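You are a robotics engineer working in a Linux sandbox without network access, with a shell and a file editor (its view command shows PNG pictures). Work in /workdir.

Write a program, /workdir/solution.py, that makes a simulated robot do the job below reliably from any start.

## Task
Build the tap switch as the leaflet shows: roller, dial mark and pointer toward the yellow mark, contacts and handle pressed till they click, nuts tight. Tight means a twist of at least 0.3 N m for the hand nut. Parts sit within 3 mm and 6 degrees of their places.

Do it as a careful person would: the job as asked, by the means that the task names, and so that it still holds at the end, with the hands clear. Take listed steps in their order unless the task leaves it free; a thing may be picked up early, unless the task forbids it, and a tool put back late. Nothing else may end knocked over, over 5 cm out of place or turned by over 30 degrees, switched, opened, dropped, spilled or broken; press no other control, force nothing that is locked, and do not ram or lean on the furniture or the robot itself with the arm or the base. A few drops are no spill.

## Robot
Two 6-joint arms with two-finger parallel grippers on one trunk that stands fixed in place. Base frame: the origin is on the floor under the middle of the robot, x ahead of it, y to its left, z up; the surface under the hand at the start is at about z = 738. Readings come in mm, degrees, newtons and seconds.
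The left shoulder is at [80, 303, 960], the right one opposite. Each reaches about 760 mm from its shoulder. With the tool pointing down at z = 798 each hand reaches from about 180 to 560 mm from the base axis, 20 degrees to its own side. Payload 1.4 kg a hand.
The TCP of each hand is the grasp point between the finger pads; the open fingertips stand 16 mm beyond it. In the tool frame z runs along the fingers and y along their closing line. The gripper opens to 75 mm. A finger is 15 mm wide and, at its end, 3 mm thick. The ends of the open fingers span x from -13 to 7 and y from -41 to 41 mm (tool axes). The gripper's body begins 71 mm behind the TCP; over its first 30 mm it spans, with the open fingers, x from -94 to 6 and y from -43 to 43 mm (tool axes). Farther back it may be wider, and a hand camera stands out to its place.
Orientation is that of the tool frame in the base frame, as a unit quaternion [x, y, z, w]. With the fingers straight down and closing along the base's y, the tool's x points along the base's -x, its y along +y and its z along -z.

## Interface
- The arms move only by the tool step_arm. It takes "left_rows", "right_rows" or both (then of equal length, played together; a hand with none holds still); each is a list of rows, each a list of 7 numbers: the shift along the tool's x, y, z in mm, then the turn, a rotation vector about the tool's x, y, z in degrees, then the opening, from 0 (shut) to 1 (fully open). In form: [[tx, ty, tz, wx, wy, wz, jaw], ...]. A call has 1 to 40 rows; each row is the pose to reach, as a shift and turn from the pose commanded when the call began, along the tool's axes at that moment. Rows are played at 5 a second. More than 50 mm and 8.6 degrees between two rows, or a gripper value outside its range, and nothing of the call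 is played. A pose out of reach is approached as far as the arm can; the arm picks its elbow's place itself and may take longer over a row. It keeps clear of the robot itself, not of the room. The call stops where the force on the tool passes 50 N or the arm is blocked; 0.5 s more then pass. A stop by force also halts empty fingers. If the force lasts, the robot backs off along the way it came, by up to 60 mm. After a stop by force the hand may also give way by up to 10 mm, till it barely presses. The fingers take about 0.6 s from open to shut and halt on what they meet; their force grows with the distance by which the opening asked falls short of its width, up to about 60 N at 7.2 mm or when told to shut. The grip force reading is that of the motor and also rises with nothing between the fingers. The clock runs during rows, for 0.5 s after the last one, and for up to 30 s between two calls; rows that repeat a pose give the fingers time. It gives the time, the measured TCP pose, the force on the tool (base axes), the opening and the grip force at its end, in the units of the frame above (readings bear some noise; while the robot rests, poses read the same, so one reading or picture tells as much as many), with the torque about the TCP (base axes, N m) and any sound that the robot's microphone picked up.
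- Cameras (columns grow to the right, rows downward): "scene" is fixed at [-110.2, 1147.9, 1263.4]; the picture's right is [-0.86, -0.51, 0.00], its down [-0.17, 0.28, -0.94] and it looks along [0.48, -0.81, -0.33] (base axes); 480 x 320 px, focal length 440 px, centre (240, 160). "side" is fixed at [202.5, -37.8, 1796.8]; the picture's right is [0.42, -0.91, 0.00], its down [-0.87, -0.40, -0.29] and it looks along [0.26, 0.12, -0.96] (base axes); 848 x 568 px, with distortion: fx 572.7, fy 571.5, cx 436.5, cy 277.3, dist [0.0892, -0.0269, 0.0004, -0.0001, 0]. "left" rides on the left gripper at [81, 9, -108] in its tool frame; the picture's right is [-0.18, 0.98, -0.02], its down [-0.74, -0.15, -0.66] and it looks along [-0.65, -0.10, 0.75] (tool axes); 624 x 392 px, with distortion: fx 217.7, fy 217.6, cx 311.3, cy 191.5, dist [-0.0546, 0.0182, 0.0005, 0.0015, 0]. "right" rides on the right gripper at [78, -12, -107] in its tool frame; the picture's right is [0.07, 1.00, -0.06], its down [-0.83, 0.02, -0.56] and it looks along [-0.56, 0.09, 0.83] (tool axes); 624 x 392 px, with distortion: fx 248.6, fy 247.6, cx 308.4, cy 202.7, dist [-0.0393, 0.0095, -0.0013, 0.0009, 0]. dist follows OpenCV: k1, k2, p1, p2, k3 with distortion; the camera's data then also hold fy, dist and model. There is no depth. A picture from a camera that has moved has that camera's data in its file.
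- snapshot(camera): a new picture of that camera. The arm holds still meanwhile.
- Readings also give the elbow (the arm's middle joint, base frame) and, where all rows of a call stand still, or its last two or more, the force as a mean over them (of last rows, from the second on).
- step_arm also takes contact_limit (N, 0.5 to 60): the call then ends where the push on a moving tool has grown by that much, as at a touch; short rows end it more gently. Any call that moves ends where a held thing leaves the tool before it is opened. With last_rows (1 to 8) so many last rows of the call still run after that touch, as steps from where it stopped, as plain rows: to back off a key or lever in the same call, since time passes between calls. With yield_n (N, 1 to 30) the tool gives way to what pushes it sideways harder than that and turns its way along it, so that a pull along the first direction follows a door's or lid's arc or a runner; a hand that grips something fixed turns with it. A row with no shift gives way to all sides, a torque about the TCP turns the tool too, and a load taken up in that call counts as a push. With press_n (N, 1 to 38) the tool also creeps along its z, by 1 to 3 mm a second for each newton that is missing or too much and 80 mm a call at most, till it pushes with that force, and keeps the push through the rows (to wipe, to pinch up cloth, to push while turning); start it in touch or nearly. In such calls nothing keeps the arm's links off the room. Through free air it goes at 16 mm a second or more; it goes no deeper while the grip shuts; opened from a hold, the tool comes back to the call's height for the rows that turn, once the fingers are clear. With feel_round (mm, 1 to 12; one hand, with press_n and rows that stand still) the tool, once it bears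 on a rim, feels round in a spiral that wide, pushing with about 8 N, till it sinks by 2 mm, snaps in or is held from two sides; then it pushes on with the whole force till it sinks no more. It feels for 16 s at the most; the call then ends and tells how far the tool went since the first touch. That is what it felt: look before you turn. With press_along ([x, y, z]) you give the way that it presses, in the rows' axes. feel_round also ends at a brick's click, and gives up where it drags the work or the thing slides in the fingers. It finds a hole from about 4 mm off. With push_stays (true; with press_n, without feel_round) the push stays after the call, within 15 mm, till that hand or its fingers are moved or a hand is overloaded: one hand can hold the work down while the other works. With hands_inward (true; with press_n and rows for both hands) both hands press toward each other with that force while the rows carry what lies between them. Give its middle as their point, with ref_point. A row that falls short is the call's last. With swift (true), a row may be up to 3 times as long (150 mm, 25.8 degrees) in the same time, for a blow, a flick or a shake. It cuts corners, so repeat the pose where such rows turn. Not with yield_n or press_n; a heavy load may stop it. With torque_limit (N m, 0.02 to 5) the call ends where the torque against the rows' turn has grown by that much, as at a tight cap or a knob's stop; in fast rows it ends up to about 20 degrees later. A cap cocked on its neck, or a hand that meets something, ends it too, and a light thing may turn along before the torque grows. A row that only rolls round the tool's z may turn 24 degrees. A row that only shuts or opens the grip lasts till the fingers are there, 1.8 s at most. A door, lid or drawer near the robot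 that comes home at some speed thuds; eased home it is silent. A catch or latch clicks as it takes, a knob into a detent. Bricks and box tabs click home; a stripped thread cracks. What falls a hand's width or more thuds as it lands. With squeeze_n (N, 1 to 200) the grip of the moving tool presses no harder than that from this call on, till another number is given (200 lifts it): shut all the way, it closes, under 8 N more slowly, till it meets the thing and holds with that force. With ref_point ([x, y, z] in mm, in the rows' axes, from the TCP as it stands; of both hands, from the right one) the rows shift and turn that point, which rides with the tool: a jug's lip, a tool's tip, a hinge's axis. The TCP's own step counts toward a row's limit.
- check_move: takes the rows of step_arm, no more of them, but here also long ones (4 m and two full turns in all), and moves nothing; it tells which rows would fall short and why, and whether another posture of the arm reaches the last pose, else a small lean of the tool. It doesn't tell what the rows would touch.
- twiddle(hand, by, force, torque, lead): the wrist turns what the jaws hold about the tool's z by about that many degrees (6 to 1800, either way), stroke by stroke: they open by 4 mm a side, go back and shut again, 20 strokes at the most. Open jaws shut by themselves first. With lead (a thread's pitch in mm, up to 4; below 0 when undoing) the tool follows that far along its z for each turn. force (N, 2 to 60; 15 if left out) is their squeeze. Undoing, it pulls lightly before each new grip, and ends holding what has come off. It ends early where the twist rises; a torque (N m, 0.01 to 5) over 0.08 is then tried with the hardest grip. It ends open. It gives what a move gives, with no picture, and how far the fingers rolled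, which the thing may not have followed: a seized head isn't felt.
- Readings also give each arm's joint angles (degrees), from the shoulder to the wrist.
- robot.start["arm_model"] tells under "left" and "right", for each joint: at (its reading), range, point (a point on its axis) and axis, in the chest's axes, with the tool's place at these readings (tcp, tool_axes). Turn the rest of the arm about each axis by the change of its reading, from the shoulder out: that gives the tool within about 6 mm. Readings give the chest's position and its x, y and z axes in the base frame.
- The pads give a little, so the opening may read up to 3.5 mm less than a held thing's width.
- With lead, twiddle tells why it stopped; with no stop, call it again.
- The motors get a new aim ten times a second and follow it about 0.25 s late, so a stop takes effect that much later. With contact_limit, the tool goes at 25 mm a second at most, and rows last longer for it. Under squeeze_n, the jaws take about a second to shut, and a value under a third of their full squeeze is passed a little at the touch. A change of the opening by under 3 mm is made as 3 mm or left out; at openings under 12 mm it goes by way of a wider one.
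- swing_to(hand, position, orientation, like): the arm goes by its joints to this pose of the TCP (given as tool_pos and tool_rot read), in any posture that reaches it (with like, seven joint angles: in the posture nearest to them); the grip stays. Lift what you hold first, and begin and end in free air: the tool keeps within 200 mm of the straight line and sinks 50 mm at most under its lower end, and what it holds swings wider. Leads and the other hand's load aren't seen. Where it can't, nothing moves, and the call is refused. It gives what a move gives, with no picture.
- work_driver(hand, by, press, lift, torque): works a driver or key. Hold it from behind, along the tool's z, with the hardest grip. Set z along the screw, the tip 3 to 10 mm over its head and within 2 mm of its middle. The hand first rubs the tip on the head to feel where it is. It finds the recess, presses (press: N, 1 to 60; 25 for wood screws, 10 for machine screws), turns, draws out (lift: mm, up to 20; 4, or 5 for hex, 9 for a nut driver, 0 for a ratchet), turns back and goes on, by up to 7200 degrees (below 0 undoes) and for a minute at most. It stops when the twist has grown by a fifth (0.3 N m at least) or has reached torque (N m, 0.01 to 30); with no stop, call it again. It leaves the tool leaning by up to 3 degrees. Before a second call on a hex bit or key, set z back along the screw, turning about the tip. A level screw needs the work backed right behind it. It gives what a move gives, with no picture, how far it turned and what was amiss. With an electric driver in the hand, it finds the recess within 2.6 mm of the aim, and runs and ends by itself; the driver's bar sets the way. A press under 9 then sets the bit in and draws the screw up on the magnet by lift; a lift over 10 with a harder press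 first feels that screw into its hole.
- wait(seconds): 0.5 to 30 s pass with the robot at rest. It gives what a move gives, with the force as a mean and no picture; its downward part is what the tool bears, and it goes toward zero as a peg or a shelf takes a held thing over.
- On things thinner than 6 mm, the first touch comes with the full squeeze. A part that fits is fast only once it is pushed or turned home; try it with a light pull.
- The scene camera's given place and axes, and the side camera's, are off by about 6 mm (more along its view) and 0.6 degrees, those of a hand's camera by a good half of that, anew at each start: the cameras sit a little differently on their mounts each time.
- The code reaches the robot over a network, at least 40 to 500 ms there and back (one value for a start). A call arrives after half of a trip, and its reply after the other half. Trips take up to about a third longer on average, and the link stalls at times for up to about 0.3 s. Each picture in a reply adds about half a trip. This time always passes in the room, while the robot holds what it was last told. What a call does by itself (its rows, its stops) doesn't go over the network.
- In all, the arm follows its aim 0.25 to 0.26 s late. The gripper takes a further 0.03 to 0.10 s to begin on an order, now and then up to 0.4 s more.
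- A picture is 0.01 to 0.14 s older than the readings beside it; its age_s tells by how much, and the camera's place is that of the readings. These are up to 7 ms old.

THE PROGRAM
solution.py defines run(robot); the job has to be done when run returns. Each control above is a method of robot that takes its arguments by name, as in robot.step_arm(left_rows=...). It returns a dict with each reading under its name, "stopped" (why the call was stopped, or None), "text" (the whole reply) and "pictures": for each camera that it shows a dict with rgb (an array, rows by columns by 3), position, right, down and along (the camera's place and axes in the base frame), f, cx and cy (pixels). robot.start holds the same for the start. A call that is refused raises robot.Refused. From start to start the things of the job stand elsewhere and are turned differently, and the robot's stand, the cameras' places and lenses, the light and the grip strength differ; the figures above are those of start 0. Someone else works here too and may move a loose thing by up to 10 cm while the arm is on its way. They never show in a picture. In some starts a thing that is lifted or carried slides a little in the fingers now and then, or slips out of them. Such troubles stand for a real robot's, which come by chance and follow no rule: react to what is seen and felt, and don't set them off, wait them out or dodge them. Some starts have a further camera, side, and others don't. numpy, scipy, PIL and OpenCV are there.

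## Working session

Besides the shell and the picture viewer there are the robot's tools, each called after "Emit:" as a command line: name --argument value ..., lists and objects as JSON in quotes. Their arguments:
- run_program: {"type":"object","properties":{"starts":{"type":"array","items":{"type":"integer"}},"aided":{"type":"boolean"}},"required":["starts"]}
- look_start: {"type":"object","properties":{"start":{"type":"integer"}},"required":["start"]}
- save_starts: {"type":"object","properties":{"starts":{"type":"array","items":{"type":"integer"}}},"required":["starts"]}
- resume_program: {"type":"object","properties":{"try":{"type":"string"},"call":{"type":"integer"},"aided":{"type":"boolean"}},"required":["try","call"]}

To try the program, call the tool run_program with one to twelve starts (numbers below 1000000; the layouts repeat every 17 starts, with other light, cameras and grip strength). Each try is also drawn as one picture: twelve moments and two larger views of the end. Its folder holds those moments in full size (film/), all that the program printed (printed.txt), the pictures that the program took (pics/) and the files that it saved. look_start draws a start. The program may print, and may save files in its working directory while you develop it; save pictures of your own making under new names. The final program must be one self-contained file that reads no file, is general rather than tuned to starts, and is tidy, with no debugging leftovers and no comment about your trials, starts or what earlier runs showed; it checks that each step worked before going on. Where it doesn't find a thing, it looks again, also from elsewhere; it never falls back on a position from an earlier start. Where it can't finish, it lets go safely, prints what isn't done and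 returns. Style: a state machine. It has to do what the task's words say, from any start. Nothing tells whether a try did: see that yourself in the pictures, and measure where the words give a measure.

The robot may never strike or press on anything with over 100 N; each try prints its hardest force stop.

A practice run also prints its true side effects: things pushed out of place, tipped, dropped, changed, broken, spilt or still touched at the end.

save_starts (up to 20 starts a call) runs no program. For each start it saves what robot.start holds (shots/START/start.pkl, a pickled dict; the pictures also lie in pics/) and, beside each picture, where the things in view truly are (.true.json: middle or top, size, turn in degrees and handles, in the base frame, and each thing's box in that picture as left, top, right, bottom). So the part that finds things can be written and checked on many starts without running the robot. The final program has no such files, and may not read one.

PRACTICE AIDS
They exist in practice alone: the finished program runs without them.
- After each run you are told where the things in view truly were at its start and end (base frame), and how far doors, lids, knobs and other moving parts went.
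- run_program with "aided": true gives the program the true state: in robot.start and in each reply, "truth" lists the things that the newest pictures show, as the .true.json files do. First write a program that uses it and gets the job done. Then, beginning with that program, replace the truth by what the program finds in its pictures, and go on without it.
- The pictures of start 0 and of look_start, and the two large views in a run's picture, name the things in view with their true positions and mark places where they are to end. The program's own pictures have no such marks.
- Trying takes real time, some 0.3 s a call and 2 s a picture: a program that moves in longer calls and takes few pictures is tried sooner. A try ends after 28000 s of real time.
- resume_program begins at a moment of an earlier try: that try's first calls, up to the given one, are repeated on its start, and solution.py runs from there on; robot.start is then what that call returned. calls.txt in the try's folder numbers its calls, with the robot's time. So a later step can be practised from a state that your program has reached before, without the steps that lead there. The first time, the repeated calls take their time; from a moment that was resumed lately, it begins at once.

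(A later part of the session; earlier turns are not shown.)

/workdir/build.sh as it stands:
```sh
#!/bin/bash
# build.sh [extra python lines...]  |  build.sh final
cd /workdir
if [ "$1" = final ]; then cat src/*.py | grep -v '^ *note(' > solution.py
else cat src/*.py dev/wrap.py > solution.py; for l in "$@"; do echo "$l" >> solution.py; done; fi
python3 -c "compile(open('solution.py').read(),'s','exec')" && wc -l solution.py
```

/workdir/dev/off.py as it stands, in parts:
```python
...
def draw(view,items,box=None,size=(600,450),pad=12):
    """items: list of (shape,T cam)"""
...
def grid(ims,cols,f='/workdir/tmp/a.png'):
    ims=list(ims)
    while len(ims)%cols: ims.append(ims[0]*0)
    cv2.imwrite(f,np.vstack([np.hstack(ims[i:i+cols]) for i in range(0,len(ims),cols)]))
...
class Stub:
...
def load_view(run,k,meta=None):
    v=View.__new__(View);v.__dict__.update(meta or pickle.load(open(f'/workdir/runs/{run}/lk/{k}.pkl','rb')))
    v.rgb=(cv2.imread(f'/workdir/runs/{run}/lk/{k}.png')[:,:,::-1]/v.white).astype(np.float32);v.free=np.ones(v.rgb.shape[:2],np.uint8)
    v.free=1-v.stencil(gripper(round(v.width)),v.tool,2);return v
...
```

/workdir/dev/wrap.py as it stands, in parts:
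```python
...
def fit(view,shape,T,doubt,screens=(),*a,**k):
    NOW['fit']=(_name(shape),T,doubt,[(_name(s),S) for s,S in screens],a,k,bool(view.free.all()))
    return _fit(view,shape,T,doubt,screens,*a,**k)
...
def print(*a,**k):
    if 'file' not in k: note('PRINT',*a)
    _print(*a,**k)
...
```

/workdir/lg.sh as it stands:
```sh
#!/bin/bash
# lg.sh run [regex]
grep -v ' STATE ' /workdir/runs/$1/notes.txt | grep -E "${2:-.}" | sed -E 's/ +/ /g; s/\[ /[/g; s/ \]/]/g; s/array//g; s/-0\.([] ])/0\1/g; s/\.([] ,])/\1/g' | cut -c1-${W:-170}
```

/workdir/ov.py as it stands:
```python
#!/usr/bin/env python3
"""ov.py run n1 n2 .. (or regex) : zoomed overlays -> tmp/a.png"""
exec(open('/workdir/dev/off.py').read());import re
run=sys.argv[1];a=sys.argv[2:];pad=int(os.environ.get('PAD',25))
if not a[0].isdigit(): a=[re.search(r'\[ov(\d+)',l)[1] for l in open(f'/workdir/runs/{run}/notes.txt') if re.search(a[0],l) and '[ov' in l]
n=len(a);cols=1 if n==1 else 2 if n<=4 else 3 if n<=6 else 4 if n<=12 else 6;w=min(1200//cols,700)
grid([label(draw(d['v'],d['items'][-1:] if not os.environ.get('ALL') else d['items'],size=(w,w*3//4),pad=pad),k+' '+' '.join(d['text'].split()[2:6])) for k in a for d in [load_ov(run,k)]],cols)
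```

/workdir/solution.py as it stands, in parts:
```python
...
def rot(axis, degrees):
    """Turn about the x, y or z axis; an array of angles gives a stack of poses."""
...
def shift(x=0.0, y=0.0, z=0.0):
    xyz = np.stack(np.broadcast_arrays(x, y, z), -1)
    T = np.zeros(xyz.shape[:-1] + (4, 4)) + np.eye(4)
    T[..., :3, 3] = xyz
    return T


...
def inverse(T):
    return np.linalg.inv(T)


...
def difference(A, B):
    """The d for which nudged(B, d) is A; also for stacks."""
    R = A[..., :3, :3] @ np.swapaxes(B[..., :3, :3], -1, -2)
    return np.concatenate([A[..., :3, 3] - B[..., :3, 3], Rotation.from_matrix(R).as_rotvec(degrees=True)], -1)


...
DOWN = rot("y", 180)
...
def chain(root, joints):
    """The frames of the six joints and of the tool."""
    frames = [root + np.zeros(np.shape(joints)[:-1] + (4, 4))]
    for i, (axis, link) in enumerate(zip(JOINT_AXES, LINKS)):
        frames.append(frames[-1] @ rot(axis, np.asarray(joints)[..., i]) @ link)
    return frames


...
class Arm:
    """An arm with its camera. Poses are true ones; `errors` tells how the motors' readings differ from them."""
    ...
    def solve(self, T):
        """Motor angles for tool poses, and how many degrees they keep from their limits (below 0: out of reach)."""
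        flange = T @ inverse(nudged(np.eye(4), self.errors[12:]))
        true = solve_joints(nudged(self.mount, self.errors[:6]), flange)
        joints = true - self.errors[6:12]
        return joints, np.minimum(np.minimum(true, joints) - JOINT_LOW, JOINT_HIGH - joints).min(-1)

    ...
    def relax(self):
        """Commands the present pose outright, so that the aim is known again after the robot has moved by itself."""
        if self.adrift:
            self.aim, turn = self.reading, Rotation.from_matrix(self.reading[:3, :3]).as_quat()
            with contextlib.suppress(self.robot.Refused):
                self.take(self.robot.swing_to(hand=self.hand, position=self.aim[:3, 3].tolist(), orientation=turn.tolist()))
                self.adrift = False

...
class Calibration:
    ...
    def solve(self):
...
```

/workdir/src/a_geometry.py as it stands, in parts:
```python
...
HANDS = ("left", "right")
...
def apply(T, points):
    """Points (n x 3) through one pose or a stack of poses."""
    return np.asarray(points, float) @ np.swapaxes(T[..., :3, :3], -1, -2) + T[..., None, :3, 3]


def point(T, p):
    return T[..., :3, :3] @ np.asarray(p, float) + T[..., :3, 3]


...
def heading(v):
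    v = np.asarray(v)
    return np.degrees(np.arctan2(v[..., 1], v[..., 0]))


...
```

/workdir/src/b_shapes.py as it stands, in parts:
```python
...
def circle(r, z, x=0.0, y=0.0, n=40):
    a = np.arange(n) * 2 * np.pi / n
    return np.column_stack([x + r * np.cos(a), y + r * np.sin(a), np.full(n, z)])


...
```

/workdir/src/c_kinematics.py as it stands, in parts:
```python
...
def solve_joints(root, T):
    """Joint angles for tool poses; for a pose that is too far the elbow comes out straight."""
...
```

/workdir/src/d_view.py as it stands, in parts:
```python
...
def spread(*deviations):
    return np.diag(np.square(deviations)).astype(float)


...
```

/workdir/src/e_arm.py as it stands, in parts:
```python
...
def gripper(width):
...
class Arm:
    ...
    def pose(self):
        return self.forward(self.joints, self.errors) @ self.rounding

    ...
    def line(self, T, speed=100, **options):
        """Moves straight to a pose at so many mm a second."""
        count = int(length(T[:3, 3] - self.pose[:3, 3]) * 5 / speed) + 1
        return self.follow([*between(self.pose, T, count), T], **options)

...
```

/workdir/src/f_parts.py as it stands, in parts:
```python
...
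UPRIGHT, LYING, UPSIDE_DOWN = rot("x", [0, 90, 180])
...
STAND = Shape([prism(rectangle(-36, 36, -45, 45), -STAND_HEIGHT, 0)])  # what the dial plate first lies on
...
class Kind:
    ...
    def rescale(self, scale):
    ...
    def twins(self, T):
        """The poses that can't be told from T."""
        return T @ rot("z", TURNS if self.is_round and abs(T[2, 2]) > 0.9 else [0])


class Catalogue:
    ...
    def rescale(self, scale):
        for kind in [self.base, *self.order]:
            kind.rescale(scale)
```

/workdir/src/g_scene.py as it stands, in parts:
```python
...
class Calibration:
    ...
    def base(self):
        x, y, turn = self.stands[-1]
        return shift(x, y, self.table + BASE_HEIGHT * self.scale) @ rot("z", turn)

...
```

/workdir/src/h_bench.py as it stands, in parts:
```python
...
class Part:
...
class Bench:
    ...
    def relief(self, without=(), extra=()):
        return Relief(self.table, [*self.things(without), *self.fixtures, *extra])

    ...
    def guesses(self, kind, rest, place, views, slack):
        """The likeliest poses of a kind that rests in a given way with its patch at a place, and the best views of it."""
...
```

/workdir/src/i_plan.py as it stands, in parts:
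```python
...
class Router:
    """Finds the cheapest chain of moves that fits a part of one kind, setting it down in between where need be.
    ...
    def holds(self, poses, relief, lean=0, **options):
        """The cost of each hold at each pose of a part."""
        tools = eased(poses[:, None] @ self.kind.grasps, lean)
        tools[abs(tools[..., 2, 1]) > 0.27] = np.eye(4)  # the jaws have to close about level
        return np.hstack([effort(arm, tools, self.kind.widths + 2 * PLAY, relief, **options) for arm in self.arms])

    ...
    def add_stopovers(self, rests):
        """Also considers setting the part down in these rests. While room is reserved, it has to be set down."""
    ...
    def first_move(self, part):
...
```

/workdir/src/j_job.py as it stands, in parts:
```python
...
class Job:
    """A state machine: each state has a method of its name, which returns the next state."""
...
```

```bash
cd /workdir && for s in 11 3; do grep -h "out of reach" runs/015_start$s/texts.txt | cut -c1-330 | awk 'NR<=3||NR%6==0'; done; ./lg.sh 015_start3 | grep -vE ' (down|lower|above|gripped|in hand|set) ' | tail -42 | cut -c1-130; ./ov.py 015_start9 26 41 39 42 40 24
```

```text
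180 547.7 step_arm {'right_rows': 40} [200.2, -273.1, 886.0] 75.2 [0.0, -0.4, -0.2]  right hand out of reach, approached as far as the arm can: row 23 (row 23: the arm would meet the robot's body; short by 18.0 mm and 3.0 degrees) {'right hand out of reach, approached as far as the arm can': "row 23 (row 23: the arm would meet t
235 762.0 step_arm {'right_rows': 17} [238.0, -273.1, 827.5] 48.8 [-0.7, 0.3, 0.6]  right hand out of reach, approached as far as the arm can: row 16 (row 16: the arm would meet the robot's body; short by 14.0 mm and 0.0 degrees) {'right hand out of reach, approached as far as the arm can': "row 16 (row 16: the arm would meet th
239 772.0 step_arm {'right_rows': 40} [206.9, -290.8, 893.0] 74.4 [-0.7, -0.6, -0.3]  right hand out of reach, approached as far as the arm can: row 24 (row 24: the arm would meet the robot's body; short by 2.0 mm and 7.0 degrees) {'right hand out of reach, approached as far as the arm can': "row 24 (row 24: the arm would meet t
267 875.6 step_arm {'right_rows': 30} [235.8, -275.1, 828.0] 48.8 [-0.1, -0.7, 1.5]  right hand out of reach, approached as far as the arm can: row 29 (row 29: the arm would meet the robot's body; short by 15.0 mm and 0.0 degrees) {'right hand out of reach, approached as far as the arm can': "row 29 (row 29: the arm would meet t
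315 1045.0 step_arm {'right_rows': 30} [235.9, -275.1, 829.3] 48.8 [-0.1, -0.1, 1.1]  right hand out of reach, approached as far as the arm can: row 29 (row 29: the arm would meet the robot's body; short by 17.0 mm and 0.0 degrees) {'right hand out of reach, approached as far as the arm can': "row 29 (row 29: the arm would meet 
495 1715.2 step_arm {'right_rows': 33} [215.0, -286.5, 868.8] 48.8 [0.1, 0.3, 0.1]  right hand out of reach, approached as far as the arm can: row 14 (row 14: the arm would meet the robot's body; short by 4.0 mm and 3.0 degrees) {'right hand out of reach, approached as far as the arm can': "row 14 (row 14: the arm would meet the
291 875.0 step_arm {'left_rows': 40} [217.7, 332.1, 836.3] 74.9 [0.3, 0.4, -1.1]  left hand out of reach, approached as far as the arm can: row 26 (row 26: the arm would meet the robot's body; short by 1.0 mm and 4.0 degrees) {'left hand out of reach, approached as far as the arm can': "row 26 (row 26: the arm would meet the rob
296 880.5 step_arm {'left_rows': 22} [216.3, 330.0, 881.6] 74.9 [-1.3, 0.1, -0.6]  left hand out of reach, approached as far as the arm can: row 3 (row 3: the arm would meet the robot's body; short by 4.0 mm and 4.0 degrees) {'left hand out of reach, approached as far as the arm can': "row 3 (row 3: the arm would meet the robot'
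306 911.9 step_arm {'left_rows': 18} [237.0, 348.6, 822.7] 46.0 [-0.7, -0.3, 1.1]  left hand out of reach, approached as far as the arm can: row 17 (row 17: the arm would meet the robot's body; short by 8.0 mm and 0.0 degrees) {'left hand out of reach, approached as far as the arm can': "row 17 (row 17: the arm would meet the ro
169 449s left contact Nudge 9.8 88.3 100.0 [357.1 403.4 740.1] [0.4 1 -1.8 0 0 1.3] [ov12]
171 458s left contact Nudge 10.1 87.6 91.9 [356.9 402.7 739.4] [-0.2 -0.7 -0.7 0 0 0.9] [ov13]
173 466s left contact Nudge 9.8 81.9 100.0 [357.2 402.6 738.3] [0.4 -0.1 -1.2 0 0 -0.5] [ov14]
181 492s contact [(1.16, ([297, 447, 742]), -0.0)]
183 498s left contact Nudge 9.4 78.5 100.0 [316.5 436.7 740.7] [19.8 -10.1 -1.4 -103.2 -147.5 0] [ov15]
185 504s left contact Move 2.0 91.1 100.0 [294.6 449.5 739.8] [-21.8 12.9 -0.9 101.5 148.7 0] [ov16]
187 510s left contact Nudge 9.4 78.0 100.0 [316.5 436.2 739.1] [21.8 -13.3 -0.8 -100.8 -149.1 0] [ov17]
189 516s left contact Move 2.0 91.1 100.0 [295.4 449.4 739.1] [-21.1 13.2 0.1 100.4 149.4 0] [ov18]
191 523s left contact Nudge 9.4 83.3 100.0 [297.9 448.5 738.5] [2.5 -0.9 -0.6 0 0 0.1] [ov19]
200 556s contact [(1.15, ([242, 428, 743]), -0.0)]
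202 562s left contact Nudge 12.1 76.5 100.0 [248.2 405.7 741.4] [6.3 -21.8 -1.5 -171.1 -56 0] [ov20]
204 571s left contact Nudge 12.2 90.2 100.0 [645.6 433.5 738.3] [3.2 -3.8 -0.3 0 0 -0.2] [ov21]
212 596s contact [(1.21, ([583, 417, 738]), 0.0)]
214 604s left contact Nudge 11.6 87.2 73.2 [583.5 416.3 737.2] [0.5 -1 -0.5 0 0 0.3] [ov22]
223 636s contact [(1.2, ([560, 381, 739]), -0.0)]
225 646s left contact Nudge 11.5 89.2 100.0 [561.5 381.6 738.6] [1.7 1 -0.3 0 0 1.1] [ov23]
233 671s contact [(1.21, ([580, 351, 743]), 0.0)]
235 676s left contact Move 1.6 90.1 100.0 [556.1 336.7 741] [-23.9 -14.4 -2.4 -84.9 158.7 0] [ov24]
237 682s left contact Nudge 11.2 91.2 100.0 [561 340.1 739.8] [5 3.4 -1.2 0 0 0.3] [ov25]
245 707s contact [(1.23, ([490, 338, 739]), 0.0)]
247 715s left contact Nudge 10.7 91.1 100.0 [490.3 336.6 738.6] [0 -1.5 -0.5 0 0 0.7] [ov26]
255 741s contact [(1.2, ([439, 346, 742]), 0.0)]
257 747s left contact Nudge 3.5 86.5 100.0 [420.5 334.7 740.5] [-18.7 -11.4 -1.3 -84.9 158.7 0] [ov27]
266 786s contact [(1.14, ([404, 348, 743]), -0.0)]
268 792s left contact Nudge 9.9 79.0 100.0 [404.3 348.5 741] [0.2 0.7 -1.8 0 0 0] [ov28]
276 820s contact [(1.19, ([357, 362, 742]), -0.0)]
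278 830s left contact Nudge 9.6 81.5 100.0 [356.6 363 740.2] [-0.3 0.6 -1.4 0 0 -0.3] [ov29]
286 856s contact [(1.13, ([282, 368, 742]), 0.0)]
288 861s left contact Nudge 9.2 89.5 100.0 [282.5 369.1 740.1] [0.4 1.5 -1.7 0 0 1.8] [ov30]
291 875s PRINT SEARCH: the left arm fell short of its aim
296 880s PRINT SEARCH: the left arm fell short of its aim
305 906s contact [(1.11, ([223, 349, 746]), 0.0)]
306 912s PRINT APPROACH: the left arm fell short of its aim
310 921s PRINT SEARCH: the left arm fell short of its aim
320 943s contact [(1.17, ([220, 348, 744]), 0.0)]
322 954s PRINT Not done: 5 x contact
322 954s PRINT Not done: 1 x rotor
322 954s PRINT Not done: 2 x spacer
322 954s PRINT Not done: 1 x dial plate
322 954s PRINT Not done: 2 x hand nut
322 954s PRINT Not done: 1 x handle
322 954s cpu 61.8 MB 193
```

View /workdir/tmp/a.png

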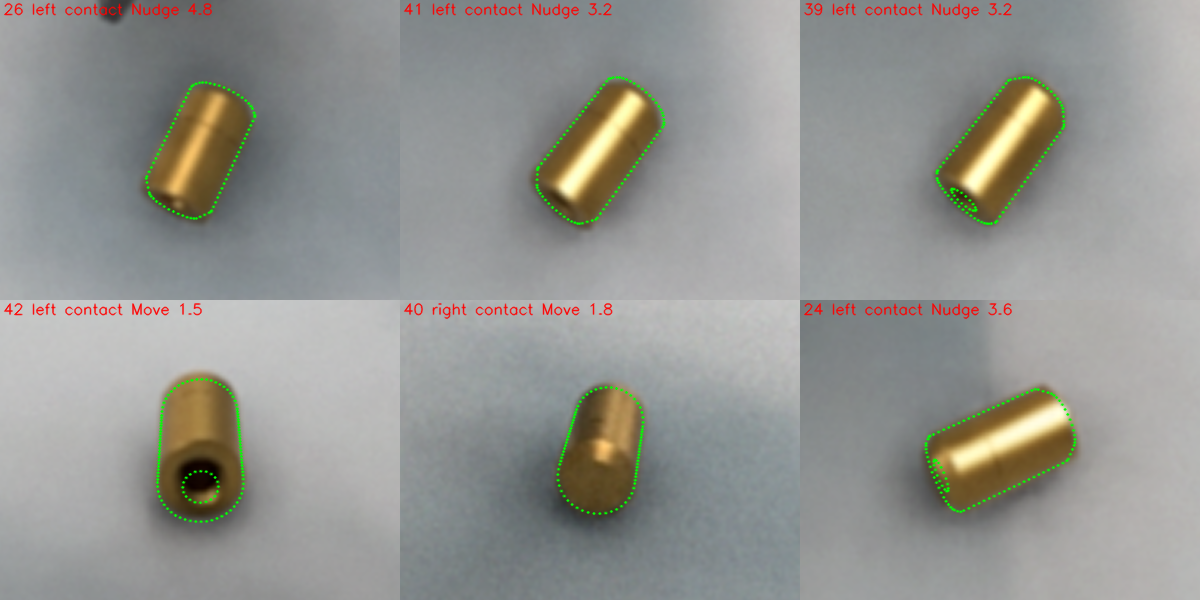

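```bash
cd /workdir && cat >> dev/off.py <<'E'
def load_state(run,n):
    st=pickle.load(open(f'/workdir/runs/{run}/st/{n}.pkl','rb'))
    S=pickle.load(open(sorted(glob.glob('/workdir/shots/*/start.pkl'))[0],'rb'));job=Job(Stub({**st['last'],'pictures':S['pictures']}))
    B=job.bench;C=B.calibration;A=dict(zip(HANDS,job.arms))
    for a,e,y,j in zip(job.arms,st['errors'],st['eyes'],st['jaws']): a.errors,a.eye,a.jaw=e,y,j
    C.scale,C.table,C.stands,sg=st['cal'];C.sightings=[(A[s[0]],*s[1:]) for s in sg];B.kinds.rescale(C.scale);K={k.name:k for k in B.kinds.order}
    B.base=Part(B.kinds.base,st['base']);B.parts=[Part(K[n],T,s) for n,T,s in st['parts']];B.fixtures=[(STAND,T) for T in st['fix']];job.arm=A[st['arm']]
    return job
E
cat > tmp/q1.py <<'E'
exec(open('/workdir/dev/off.py').read())
for run,n in (('015_start3',276),('015_start9',249)):
    job=load_state(run,n);B=job.bench;k=B.kinds.contact;R=Router(B,job.arms,k,B.base.pose);R.add_stopovers([UPRIGHT,LYING]);print(B.table,k.rests[0][2,3])
    for p in B.parts:
        if p.kind is k and p.seat is None:
            z=p.pose[2,3];c=[]
            for dz in (-2,-1,0,1,2,3): p.pose[2,3]=B.table+k.rests[0][2,3]+dz;c.append(R.first_move(p).cost)
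            print(p.pose[:2,3],z-B.table,np.array(c))
E
python3 tmp/q1.py; cat tmp/p1.py
```

```text
733.7892032475738 6.562766155434914
[ 585.02 -174.27] -3.4129190209556555 [1.56 1.56 1.56 1.56 1.56 1.56]
[608.95 -62.22] -2.1101767365676096 [inf inf inf inf inf inf]
[ 518.21 -208.33] 2.2146634751153442 [1.47 1.47 1.47 1.47 1.47 1.47]
[248.19 405.72] 7.614968520545403 [inf inf inf inf inf inf]
[356.96 362.45] 7.7707237088312695 [inf inf inf inf inf inf]
732.7898855837262 6.587580449574649
[555.24 158.96] 4.698006112928965 [inf inf inf inf inf inf]
[459.59 115.81] 5.15979702887671 [inf inf inf inf inf inf]
exec(open('/workdir/dev/off.py').read())
L=pickle.load(open('/workdir/tmp/lay.pkl','rb'));S=pickle.load(open('/workdir/shots/0/start.pkl','rb'))
rng=np.random.default_rng(int(sys.argv[1]) if len(sys.argv)>1 else 0)
for k in (map(int,sys.argv[2:]) if len(sys.argv)>2 else range(17)):
    arms=[Arm(Stub(S),h) for h in HANDS];B=Bench(arms);K=B.kinds;s=rng.uniform(.93,1.07);K.rescale(s);t0=time.time()
    N={'fixed contact':K.contact,'pointer handle':K.handle,'rotor':K.rotor,'spacer':K.spacer,'hand nut':K.nut,'dial plate':K.plate,'tap switch base':K.base}
    for t in L[k]:
        if t['name'] not in N: continue
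        kd=N[t['name']];r=kd.rests[0];T=shift(*t['centre'][:2],B.table)@rot('z',t['yaw'] if kd is not K.contact else rng.uniform(0,360))@shift(*-point(r,kd.shape.middle)[:2])@r
        if kd is K.base: B.base=Part(kd,T)
        else: B.parts.append(Part(kd,T))
        if kd is K.plate: B.fixtures.append((STAND,T))
    out=[]
    for step in range(45):
        reserved=[];bp=B.base.pose;loose=[p for p in B.parts if p.seat is None]
        if not loose: break
        if length(bp[:2,3]-WORK_PLACE)>40:
            tow,way,loose=plan_tow(B,arms)
            if tow.cost==np.inf: out.append('NOTOW');break
            bp=way[-1]
            if not loose: B.base.pose=tow.way[-1];out.append('TOW%d'%heading(bp[:2,0]));continue
            reserved=[(K.base.shape,T) for T in way[::-3]]
        kd=next(kd for kd in K.order if any(p.kind is kd for p in loose));ps=[p for p in loose if p.kind is kd]
        R=Router(B,arms,kd,bp,reserved);m=cheapest(map(R.first_move,ps))
        if reserved or m.cost>1.2:
            R.add_stopovers([UPRIGHT]+([kd.rests[0]] if kd is K.contact else []));m=cheapest(map(R.first_move,ps))
        nm=kd.name.split()[-1][0]
        if m.cost==np.inf:
            m=cheapest(map(R.nudge,ps))
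            if m.cost==np.inf: out.append('STUCK'+nm+str([p.pose[:2,3].round() for p in ps]));break
            out.append('~'+nm+'%d>%d'%tuple(length((point(T,kd.shape.middle)-m.arm.mount[:3,3])[:2]) for T in(m.part.pose,m.outcome)));m.part.pose=m.outcome;continue
        m.part.pose,m.part.seat=m.way[1],m.seat;out.append(nm.upper() if m.seat is not None else nm)
    print(k,len(out),' '.join(out),'%.0fs'%(time.time()-t0),flush=True)
```

```bash
cd /workdir && cat > tmp/q1.py <<'E'
exec(open('/workdir/dev/off.py').read())
for run,n in (('015_start3',276),('015_start9',249)):
    job=load_state(run,n);B=job.bench;k=B.kinds.contact;R=Router(B,job.arms,k,B.base.pose);R.add_stopovers([UPRIGHT,LYING]);print([a.eye[:3,3] for a in job.arms])
    f=lambda c:' '.join('%d:%d/%d/%d'%(i//144,i%144//48,i%48//24,i%24*15) for i in np.flatnonzero(np.isfinite(c)))
    print('onward',f(R.onward))
    p=[p for p in B.parts if p.kind is k and p.seat is None][-1];print(p.pose[:3,3],heading(p.pose[:3,2]))
    print('take',f(R.holds(k.twins(p.pose),B.relief([p]))[0]))
E
python3 tmp/q1.py
```

```text
[array([  82.64,   -1.33, -104.98]), array([  89.2 ,  -11.95, -106.49])]
onward 0:0/0/135 0:0/0/150 0:0/0/165 0:0/0/180 0:0/0/195 0:0/0/210 0:0/0/225 0:0/1/135 0:0/1/150 0:0/1/165 0:0/1/180 0:0/1/195 0:0/1/210 0:0/1/225 0:1/0/135 0:1/0/150 0:1/0/165 0:1/0/180 0:1/0/195 0:1/0/210 0:1/0/225 0:1/1/135 0:1/1/150 0:1/1/165 0:1/1/180 0:1/1/195 0:1/1/210 0:1/1/225 1:0/0/135 1:0/0/150 1:0/0/165 1:0/0/180 1:0/0/195 1:0/0/210 1:0/0/225 1:0/1/135 1:0/1/150 1:0/1/165 1:0/1/180 1:0/1/195 1:0/1/210 1:0/1/225 1:1/0/135 1:1/0/150 1:1/0/165 1:1/0/180 1:1/0/195 1:1/0/210 1:1/0/225 1:1/1/135 1:1/1/150 1:1/1/165 1:1/1/180 1:1/1/195 1:1/1/210 1:1/1/225
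[356.96 362.45 741.56] -5.9976987632304075
take 0:0/0/45 0:0/0/60 0:0/0/75 0:0/0/90 0:0/0/105 0:0/0/120 0:1/0/45 0:1/0/60 0:1/0/75 0:1/0/90 0:1/0/105 0:1/0/120 0:2/0/165 0:2/0/180 0:2/0/195 0:2/0/210 0:2/1/135 0:2/1/150 0:2/1/165 0:2/1/180 0:2/1/195 0:2/1/210
[array([  78.48,    2.47, -104.73]), array([  81.35,  -11.86, -102.69])]
onward 0:0/0/135 0:0/0/150 0:0/0/165 0:0/0/180 0:0/0/195 0:0/0/210 0:0/0/225 0:0/1/135 0:0/1/150 0:0/1/165 0:0/1/180 0:0/1/195 0:0/1/210 0:0/1/225 0:1/0/135 0:1/0/150 0:1/0/165 0:1/0/180 0:1/0/195 0:1/0/210 0:1/0/225 0:1/1/135 0:1/1/150 0:1/1/165 0:1/1/180 0:1/1/195 0:1/1/210 0:1/1/225 1:0/0/135 1:0/0/150 1:0/0/165 1:0/0/180 1:0/0/195 1:0/0/210 1:0/0/225 1:0/1/135 1:0/1/150 1:0/1/165 1:0/1/180 1:0/1/195 1:0/1/210 1:0/1/225 1:1/0/135 1:1/0/150 1:1/0/165 1:1/0/180 1:1/0/195 1:1/0/210 1:1/0/225 1:1/1/135 1:1/1/150 1:1/1/165 1:1/1/180 1:1/1/195 1:1/1/210 1:1/1/225
[459.59 115.81 737.95] -23.977534045067436
take 0:0/1/45 0:0/1/60 0:0/1/75 0:0/1/90 0:1/1/45 0:1/1/60 0:1/1/75 0:1/1/90 0:2/0/0 0:2/0/15 0:2/0/315 0:2/0/330 0:2/0/345 0:2/1/0 0:2/1/15 0:2/1/30 0:2/1/330 0:2/1/345 1:2/1/330
```

```bash
cd /workdir && cat > dev/exp_body.py <<'E'
def run(robot):
    import re
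    rng=np.random.default_rng(int(os.getcwd().split('start')[-1]));out=[]
    arms=[Arm(robot,h) for h in HANDS]
    for a in arms: a.errors=np.zeros(18);a.relax()
    while len(out)<350:
        a=arms[len(out)%2];y=a.side*rng.uniform(-100,480);z=rng.uniform(760,960)
        R=rot('z',heading([200,y-300*a.side])+rng.uniform(-110,110))@rot('y',rng.uniform(-45,45))@rot('x',rng.normal()*8)@DOWN
        xs=np.arange(360,119,-20);Ts=shift(xs,y,z)@R;ok=a.solve(Ts)[1]>1
        n=int(np.argmin(np.r_[ok,False]))
        if n<6: continue
        q0,q1=a.joints,a.solve(Ts[0])[0]
        way=np.concatenate([chain(a.mount,np.linspace(q0,q1,4)[1:3])[-1],Ts[[0,n-1]]]);way[:2]=shift(30,0,20)@way[:2]
        rows=np.c_[difference(inverse(a.aim)@way,np.eye(4)),np.full(4,.5)].round(3).tolist()
        r=robot.check_move(**{a.hand+'_rows':rows});out.append((a.hand,way,r['text']))
    pickle.dump((out,[(a.mount,a.eye) for a in arms]),open('body.pkl','wb'))
E
./build.sh; cat dev/exp_body.py >> solution.py
```

```text
1572 solution.py
```

Emit:
run_program --starts '[11]' --aided true

```text
start 11: the program ran to its end; ended at 145 s after 352 calls; force stops 0; side effects: none; picture: runs/016_start11/film.png
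truly, at the start (base frame, mm): tap switch base middle [404.0, -116.0, 781.0], turned -4.0 degrees; rotor middle [563.0, 29.0, 768.0], turned -110.0 degrees; spacer middle [407.0, 170.0, 756.0], turned 95.0 degrees; spacer middle [590.0, 115.0, 756.0], turned 161.0 degrees; dial plate middle [640.0, -328.0, 750.0], turned -89.0 degrees; fixed contact middle [384.0, -291.0, 740.0], turned 42.0 degrees; fixed contact middle [535.0, 202.0, 740.0], turned -23.0 degrees; fixed contact middle [390.0, 221.0, 740.0], turned -168.0 degrees; fixed contact middle [584.0, -107.0, 740.0], turned -17.0 degrees; fixed contact middle [380.0, -395.0, 740.0], turned 48.0 degrees; fixed contact middle [625.0, -28.0, 740.0], turned -151.0 degrees; hand nut middle [408.0, 99.0, 742.0], turned -44.0 degrees; hand nut middle [561.0, 76.0, 742.0], turned -157.0 degrees; pointer handle middle [526.0, -286.0, 745.0], turned 25.0 degrees
truly, at the end (base frame, mm): tap switch base middle [404.0, -116.0, 781.0], turned -4.0 degrees; rotor middle [563.0, 29.0, 768.0], turned -110.0 degrees; spacer middle [407.0, 170.0, 756.0], turned 95.0 degrees; spacer middle [590.0, 115.0, 756.0], turned 161.0 degrees; dial plate middle [640.0, -328.0, 750.0], turned -89.0 degrees; fixed contact middle [384.0, -291.0, 740.0], turned 42.0 degrees; fixed contact middle [535.0, 202.0, 740.0], turned -23.0 degrees; fixed contact middle [390.0, 221.0, 740.0], turned -168.0 degrees; fixed contact middle [584.0, -107.0, 740.0], turned -17.0 degrees; fixed contact middle [380.0, -395.0, 740.0], turned 48.0 degrees; fixed contact middle [625.0, -28.0, 740.0], turned -151.0 degrees; hand nut middle [408.0, 99.0, 742.0], turned -44.0 degrees; hand nut middle [561.0, 76.0, 742.0], turned -157.0 degrees; pointer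 handle middle [526.0, -286.0, 745.0], turned 25.0 degrees
```

```bash
cd /workdir; python3 -c "
import pickle
o,m=pickle.load(open('runs/016_start11/body.pkl','rb'))
for h,w,t in o[:7]: print(h,w[-1][:3,3].round(),t[:330].replace('\n',' | '))"
```

```text
left [120. -25. 860.] left hand would fall short: row 4 (row 4: the arm would meet the robot's body; short by 68.0 mm and 0.0 degrees; no clear posture reaches the last pose from here)
right [ 120. -438.  774.] right hand would fall short: row 4 (row 4: the arm would meet the robot's body; short by 90.0 mm and 0.0 degrees; no clear posture reaches the last pose from here; it does with the tool turned by [28.0, -8.0, -6.0] degrees about the base axes)
left [120. 114. 862.] left hand would fall short: row 4 (row 4: the arm would meet the robot's body; short by 52.0 mm and 0.0 degrees; no clear posture reaches the last pose from here)
right [ 120. -469.  801.] right hand would fall short: row 4 (row 4: the arm would meet the robot's body; short by 29.0 mm and 0.0 degrees; no clear posture reaches the last pose from here)
left [120. 243. 807.] left hand would fall short: row 4 (row 4: the arm would meet the robot's body; short by 86.0 mm and 0.0 degrees; no clear posture reaches the last pose from here)
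right [ 120. -171.  815.] right hand would fall short: row 4 (row 4: the arm would meet the robot's body; short by 92.0 mm and 0.0 degrees; no clear posture reaches the last pose from here)
left [180. 241. 822.] left hand would fall short: row 4 (row 4: the arm would meet the robot's body; short by 74.0 mm and 0.0 degrees; no clear posture reaches the last pose from here)
```

```bash
cd /workdir && cat > tmp/q2.py <<'E'
exec(open('/workdir/dev/off.py').read());import re
o,m=pickle.load(open('runs/016_start11/body.pkl','rb'));M=dict(zip(HANDS,m));D=[];free=[]
for h,w,t in o:
    r=re.match(r".*short: row 4 \(row 4: the arm would meet the robot's body; short by ([\d.]+)",t)
    if r: D.append((h,shift(float(r[1]))@w[-1]))
    elif 'short' not in t: free.append((h,w[-1]))
print(len(D),len(free))
def feats(h,T):
    q=solve_joints(M[h][0],T);F=chain(M[h][0],q)
    return dict(tip=point(T,(0,0,10)),cam=point(T,M[h][1][:3,3]),heel=point(T,(-94,0,-70)),wr=F[4][:3,3],wr2=F[3][:3,3])
import collections
rows=collections.defaultdict(list)
for h,T in D:
    f=feats(h,T);g=apply(T,gripper(38).corners);f['body']=g[g[:,0].argmin()];k=min(('cam','body','wr2'),key=lambda k:f[k][0]-(25 if k!='body' else 0));rows[k].append(f[k]*[1,1 if h=='left' else -1,1])
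im=np.full((560,1200,3),255,np.uint8)
for k,c in zip(rows,[(255,0,0),(0,0,255),(0,150,0)]):
    a=np.array(rows[k]);print(k,c,len(a),np.percentile(a[:,0],[5,25,50,75,95,100]))
    for x,y,z in a: cv2.circle(im,(int(2*x),int(2*(1050-z))-60),3,c,-1);cv2.circle(im,(int(y+650),int(2*x)),3,c,-1)
for x in (100,150,200): cv2.line(im,(2*x,0),(2*x,560),(200,)*3);cv2.line(im,(550,2*x),(1200,2*x),(200,)*3)
for z in (800,900,1000): cv2.line(im,(0,2*(1050-z)-60),(500,2*(1050-z)-60),(200,)*3)
cv2.line(im,(950,0),(950,560),(200,)*3)
cv2.imwrite('tmp/a.png',im)
E
python3 tmp/q2.py
```

```text
251 55
cam (255, 0, 0) 163 [ 50.8  103.66 131.86 171.42 194.83 204.8 ]
body (0, 0, 255) 79 [ 82.23 136.25 161.02 175.3  178.62 182.9 ]
wr2 (0, 150, 0) 9 [ 17.34  32.78 104.88 161.85 184.25 188.01]
```

View /workdir/tmp/a.png

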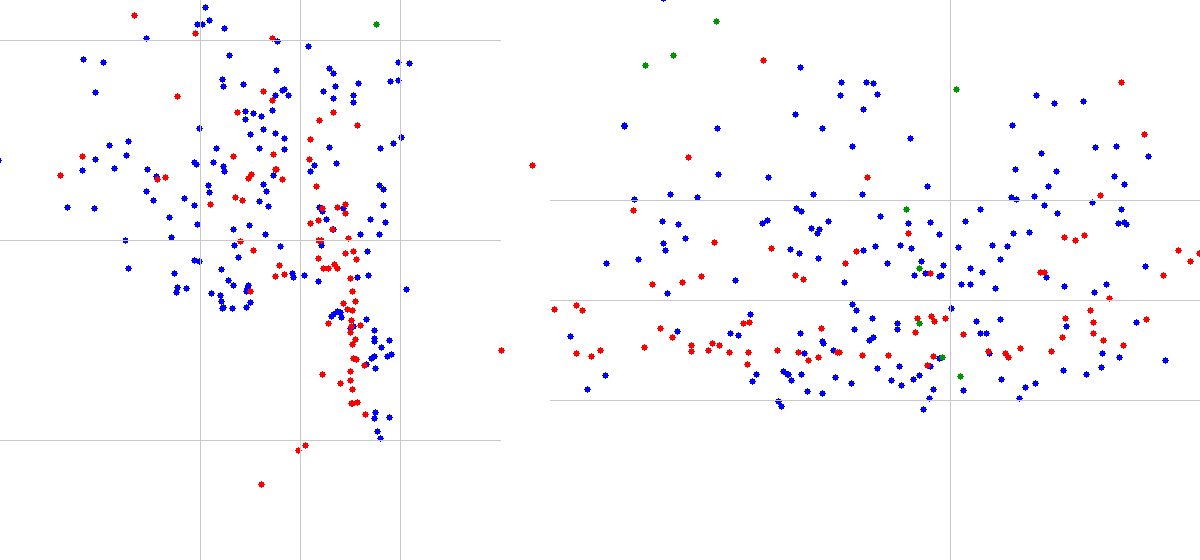

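```bash
cd /workdir && cat > tmp/q3.py <<'E'
exec(open('/workdir/dev/off.py').read())
run='015_start14';job=load_state(run,76);B=job.bench
V=[load_view(run,k) for k in sorted(int(f[:-4]) for f in os.listdir(f'runs/{run}/lk') if f.endswith('png')) if 51<k<=76]
ims=[]
for k,pl in (B.kinds.nut,(365,-380)),(B.kinds.contact,(426,293)):
  G,vs=B.guesses(k,k.rests[0],pl,V,5)
  for v in vs:
    f=fit(v,k.shape,G[0],spread(8,8,2,.2,.2,12),(),20);print(v.k,v.hand,f.score,f.share,f.pose[:3,3],v.white);ims.append(draw(v,[(k.shape,f.pose)],size=(300,225),pad=25))
grid(ims,4)
E
python3 tmp/q3.py
```

```text
70 right 0.005742987152189016 1.0 [ 365.   -380.    735.53] [255. 255. 248.]
72 right 0.010523809120059013 1.0 [ 365.   -380.    735.53] [255.  255.  243.5]
66 right 0.9787760972976685 1.0 [ 365.01 -379.77  735.5 ] [251. 249. 233.]
76 right 0.8910133242607117 1.0 [ 365.23 -380.81  735.61] [255. 254. 240.]
55 left 0.8364371657371521 1.0 [436.63 291.94 741.75] [223. 221. 215.]
61 left 0.7953014969825745 1.0 [436.55 291.13 741.71] [201. 200. 194.]
53 left 0.6361533999443054 1.0 [436.54 292.75 741.92] [216. 216. 210.]
63 left 0.8377193212509155 1.0 [436.18 291.92 741.81] [205. 204. 198.]
```

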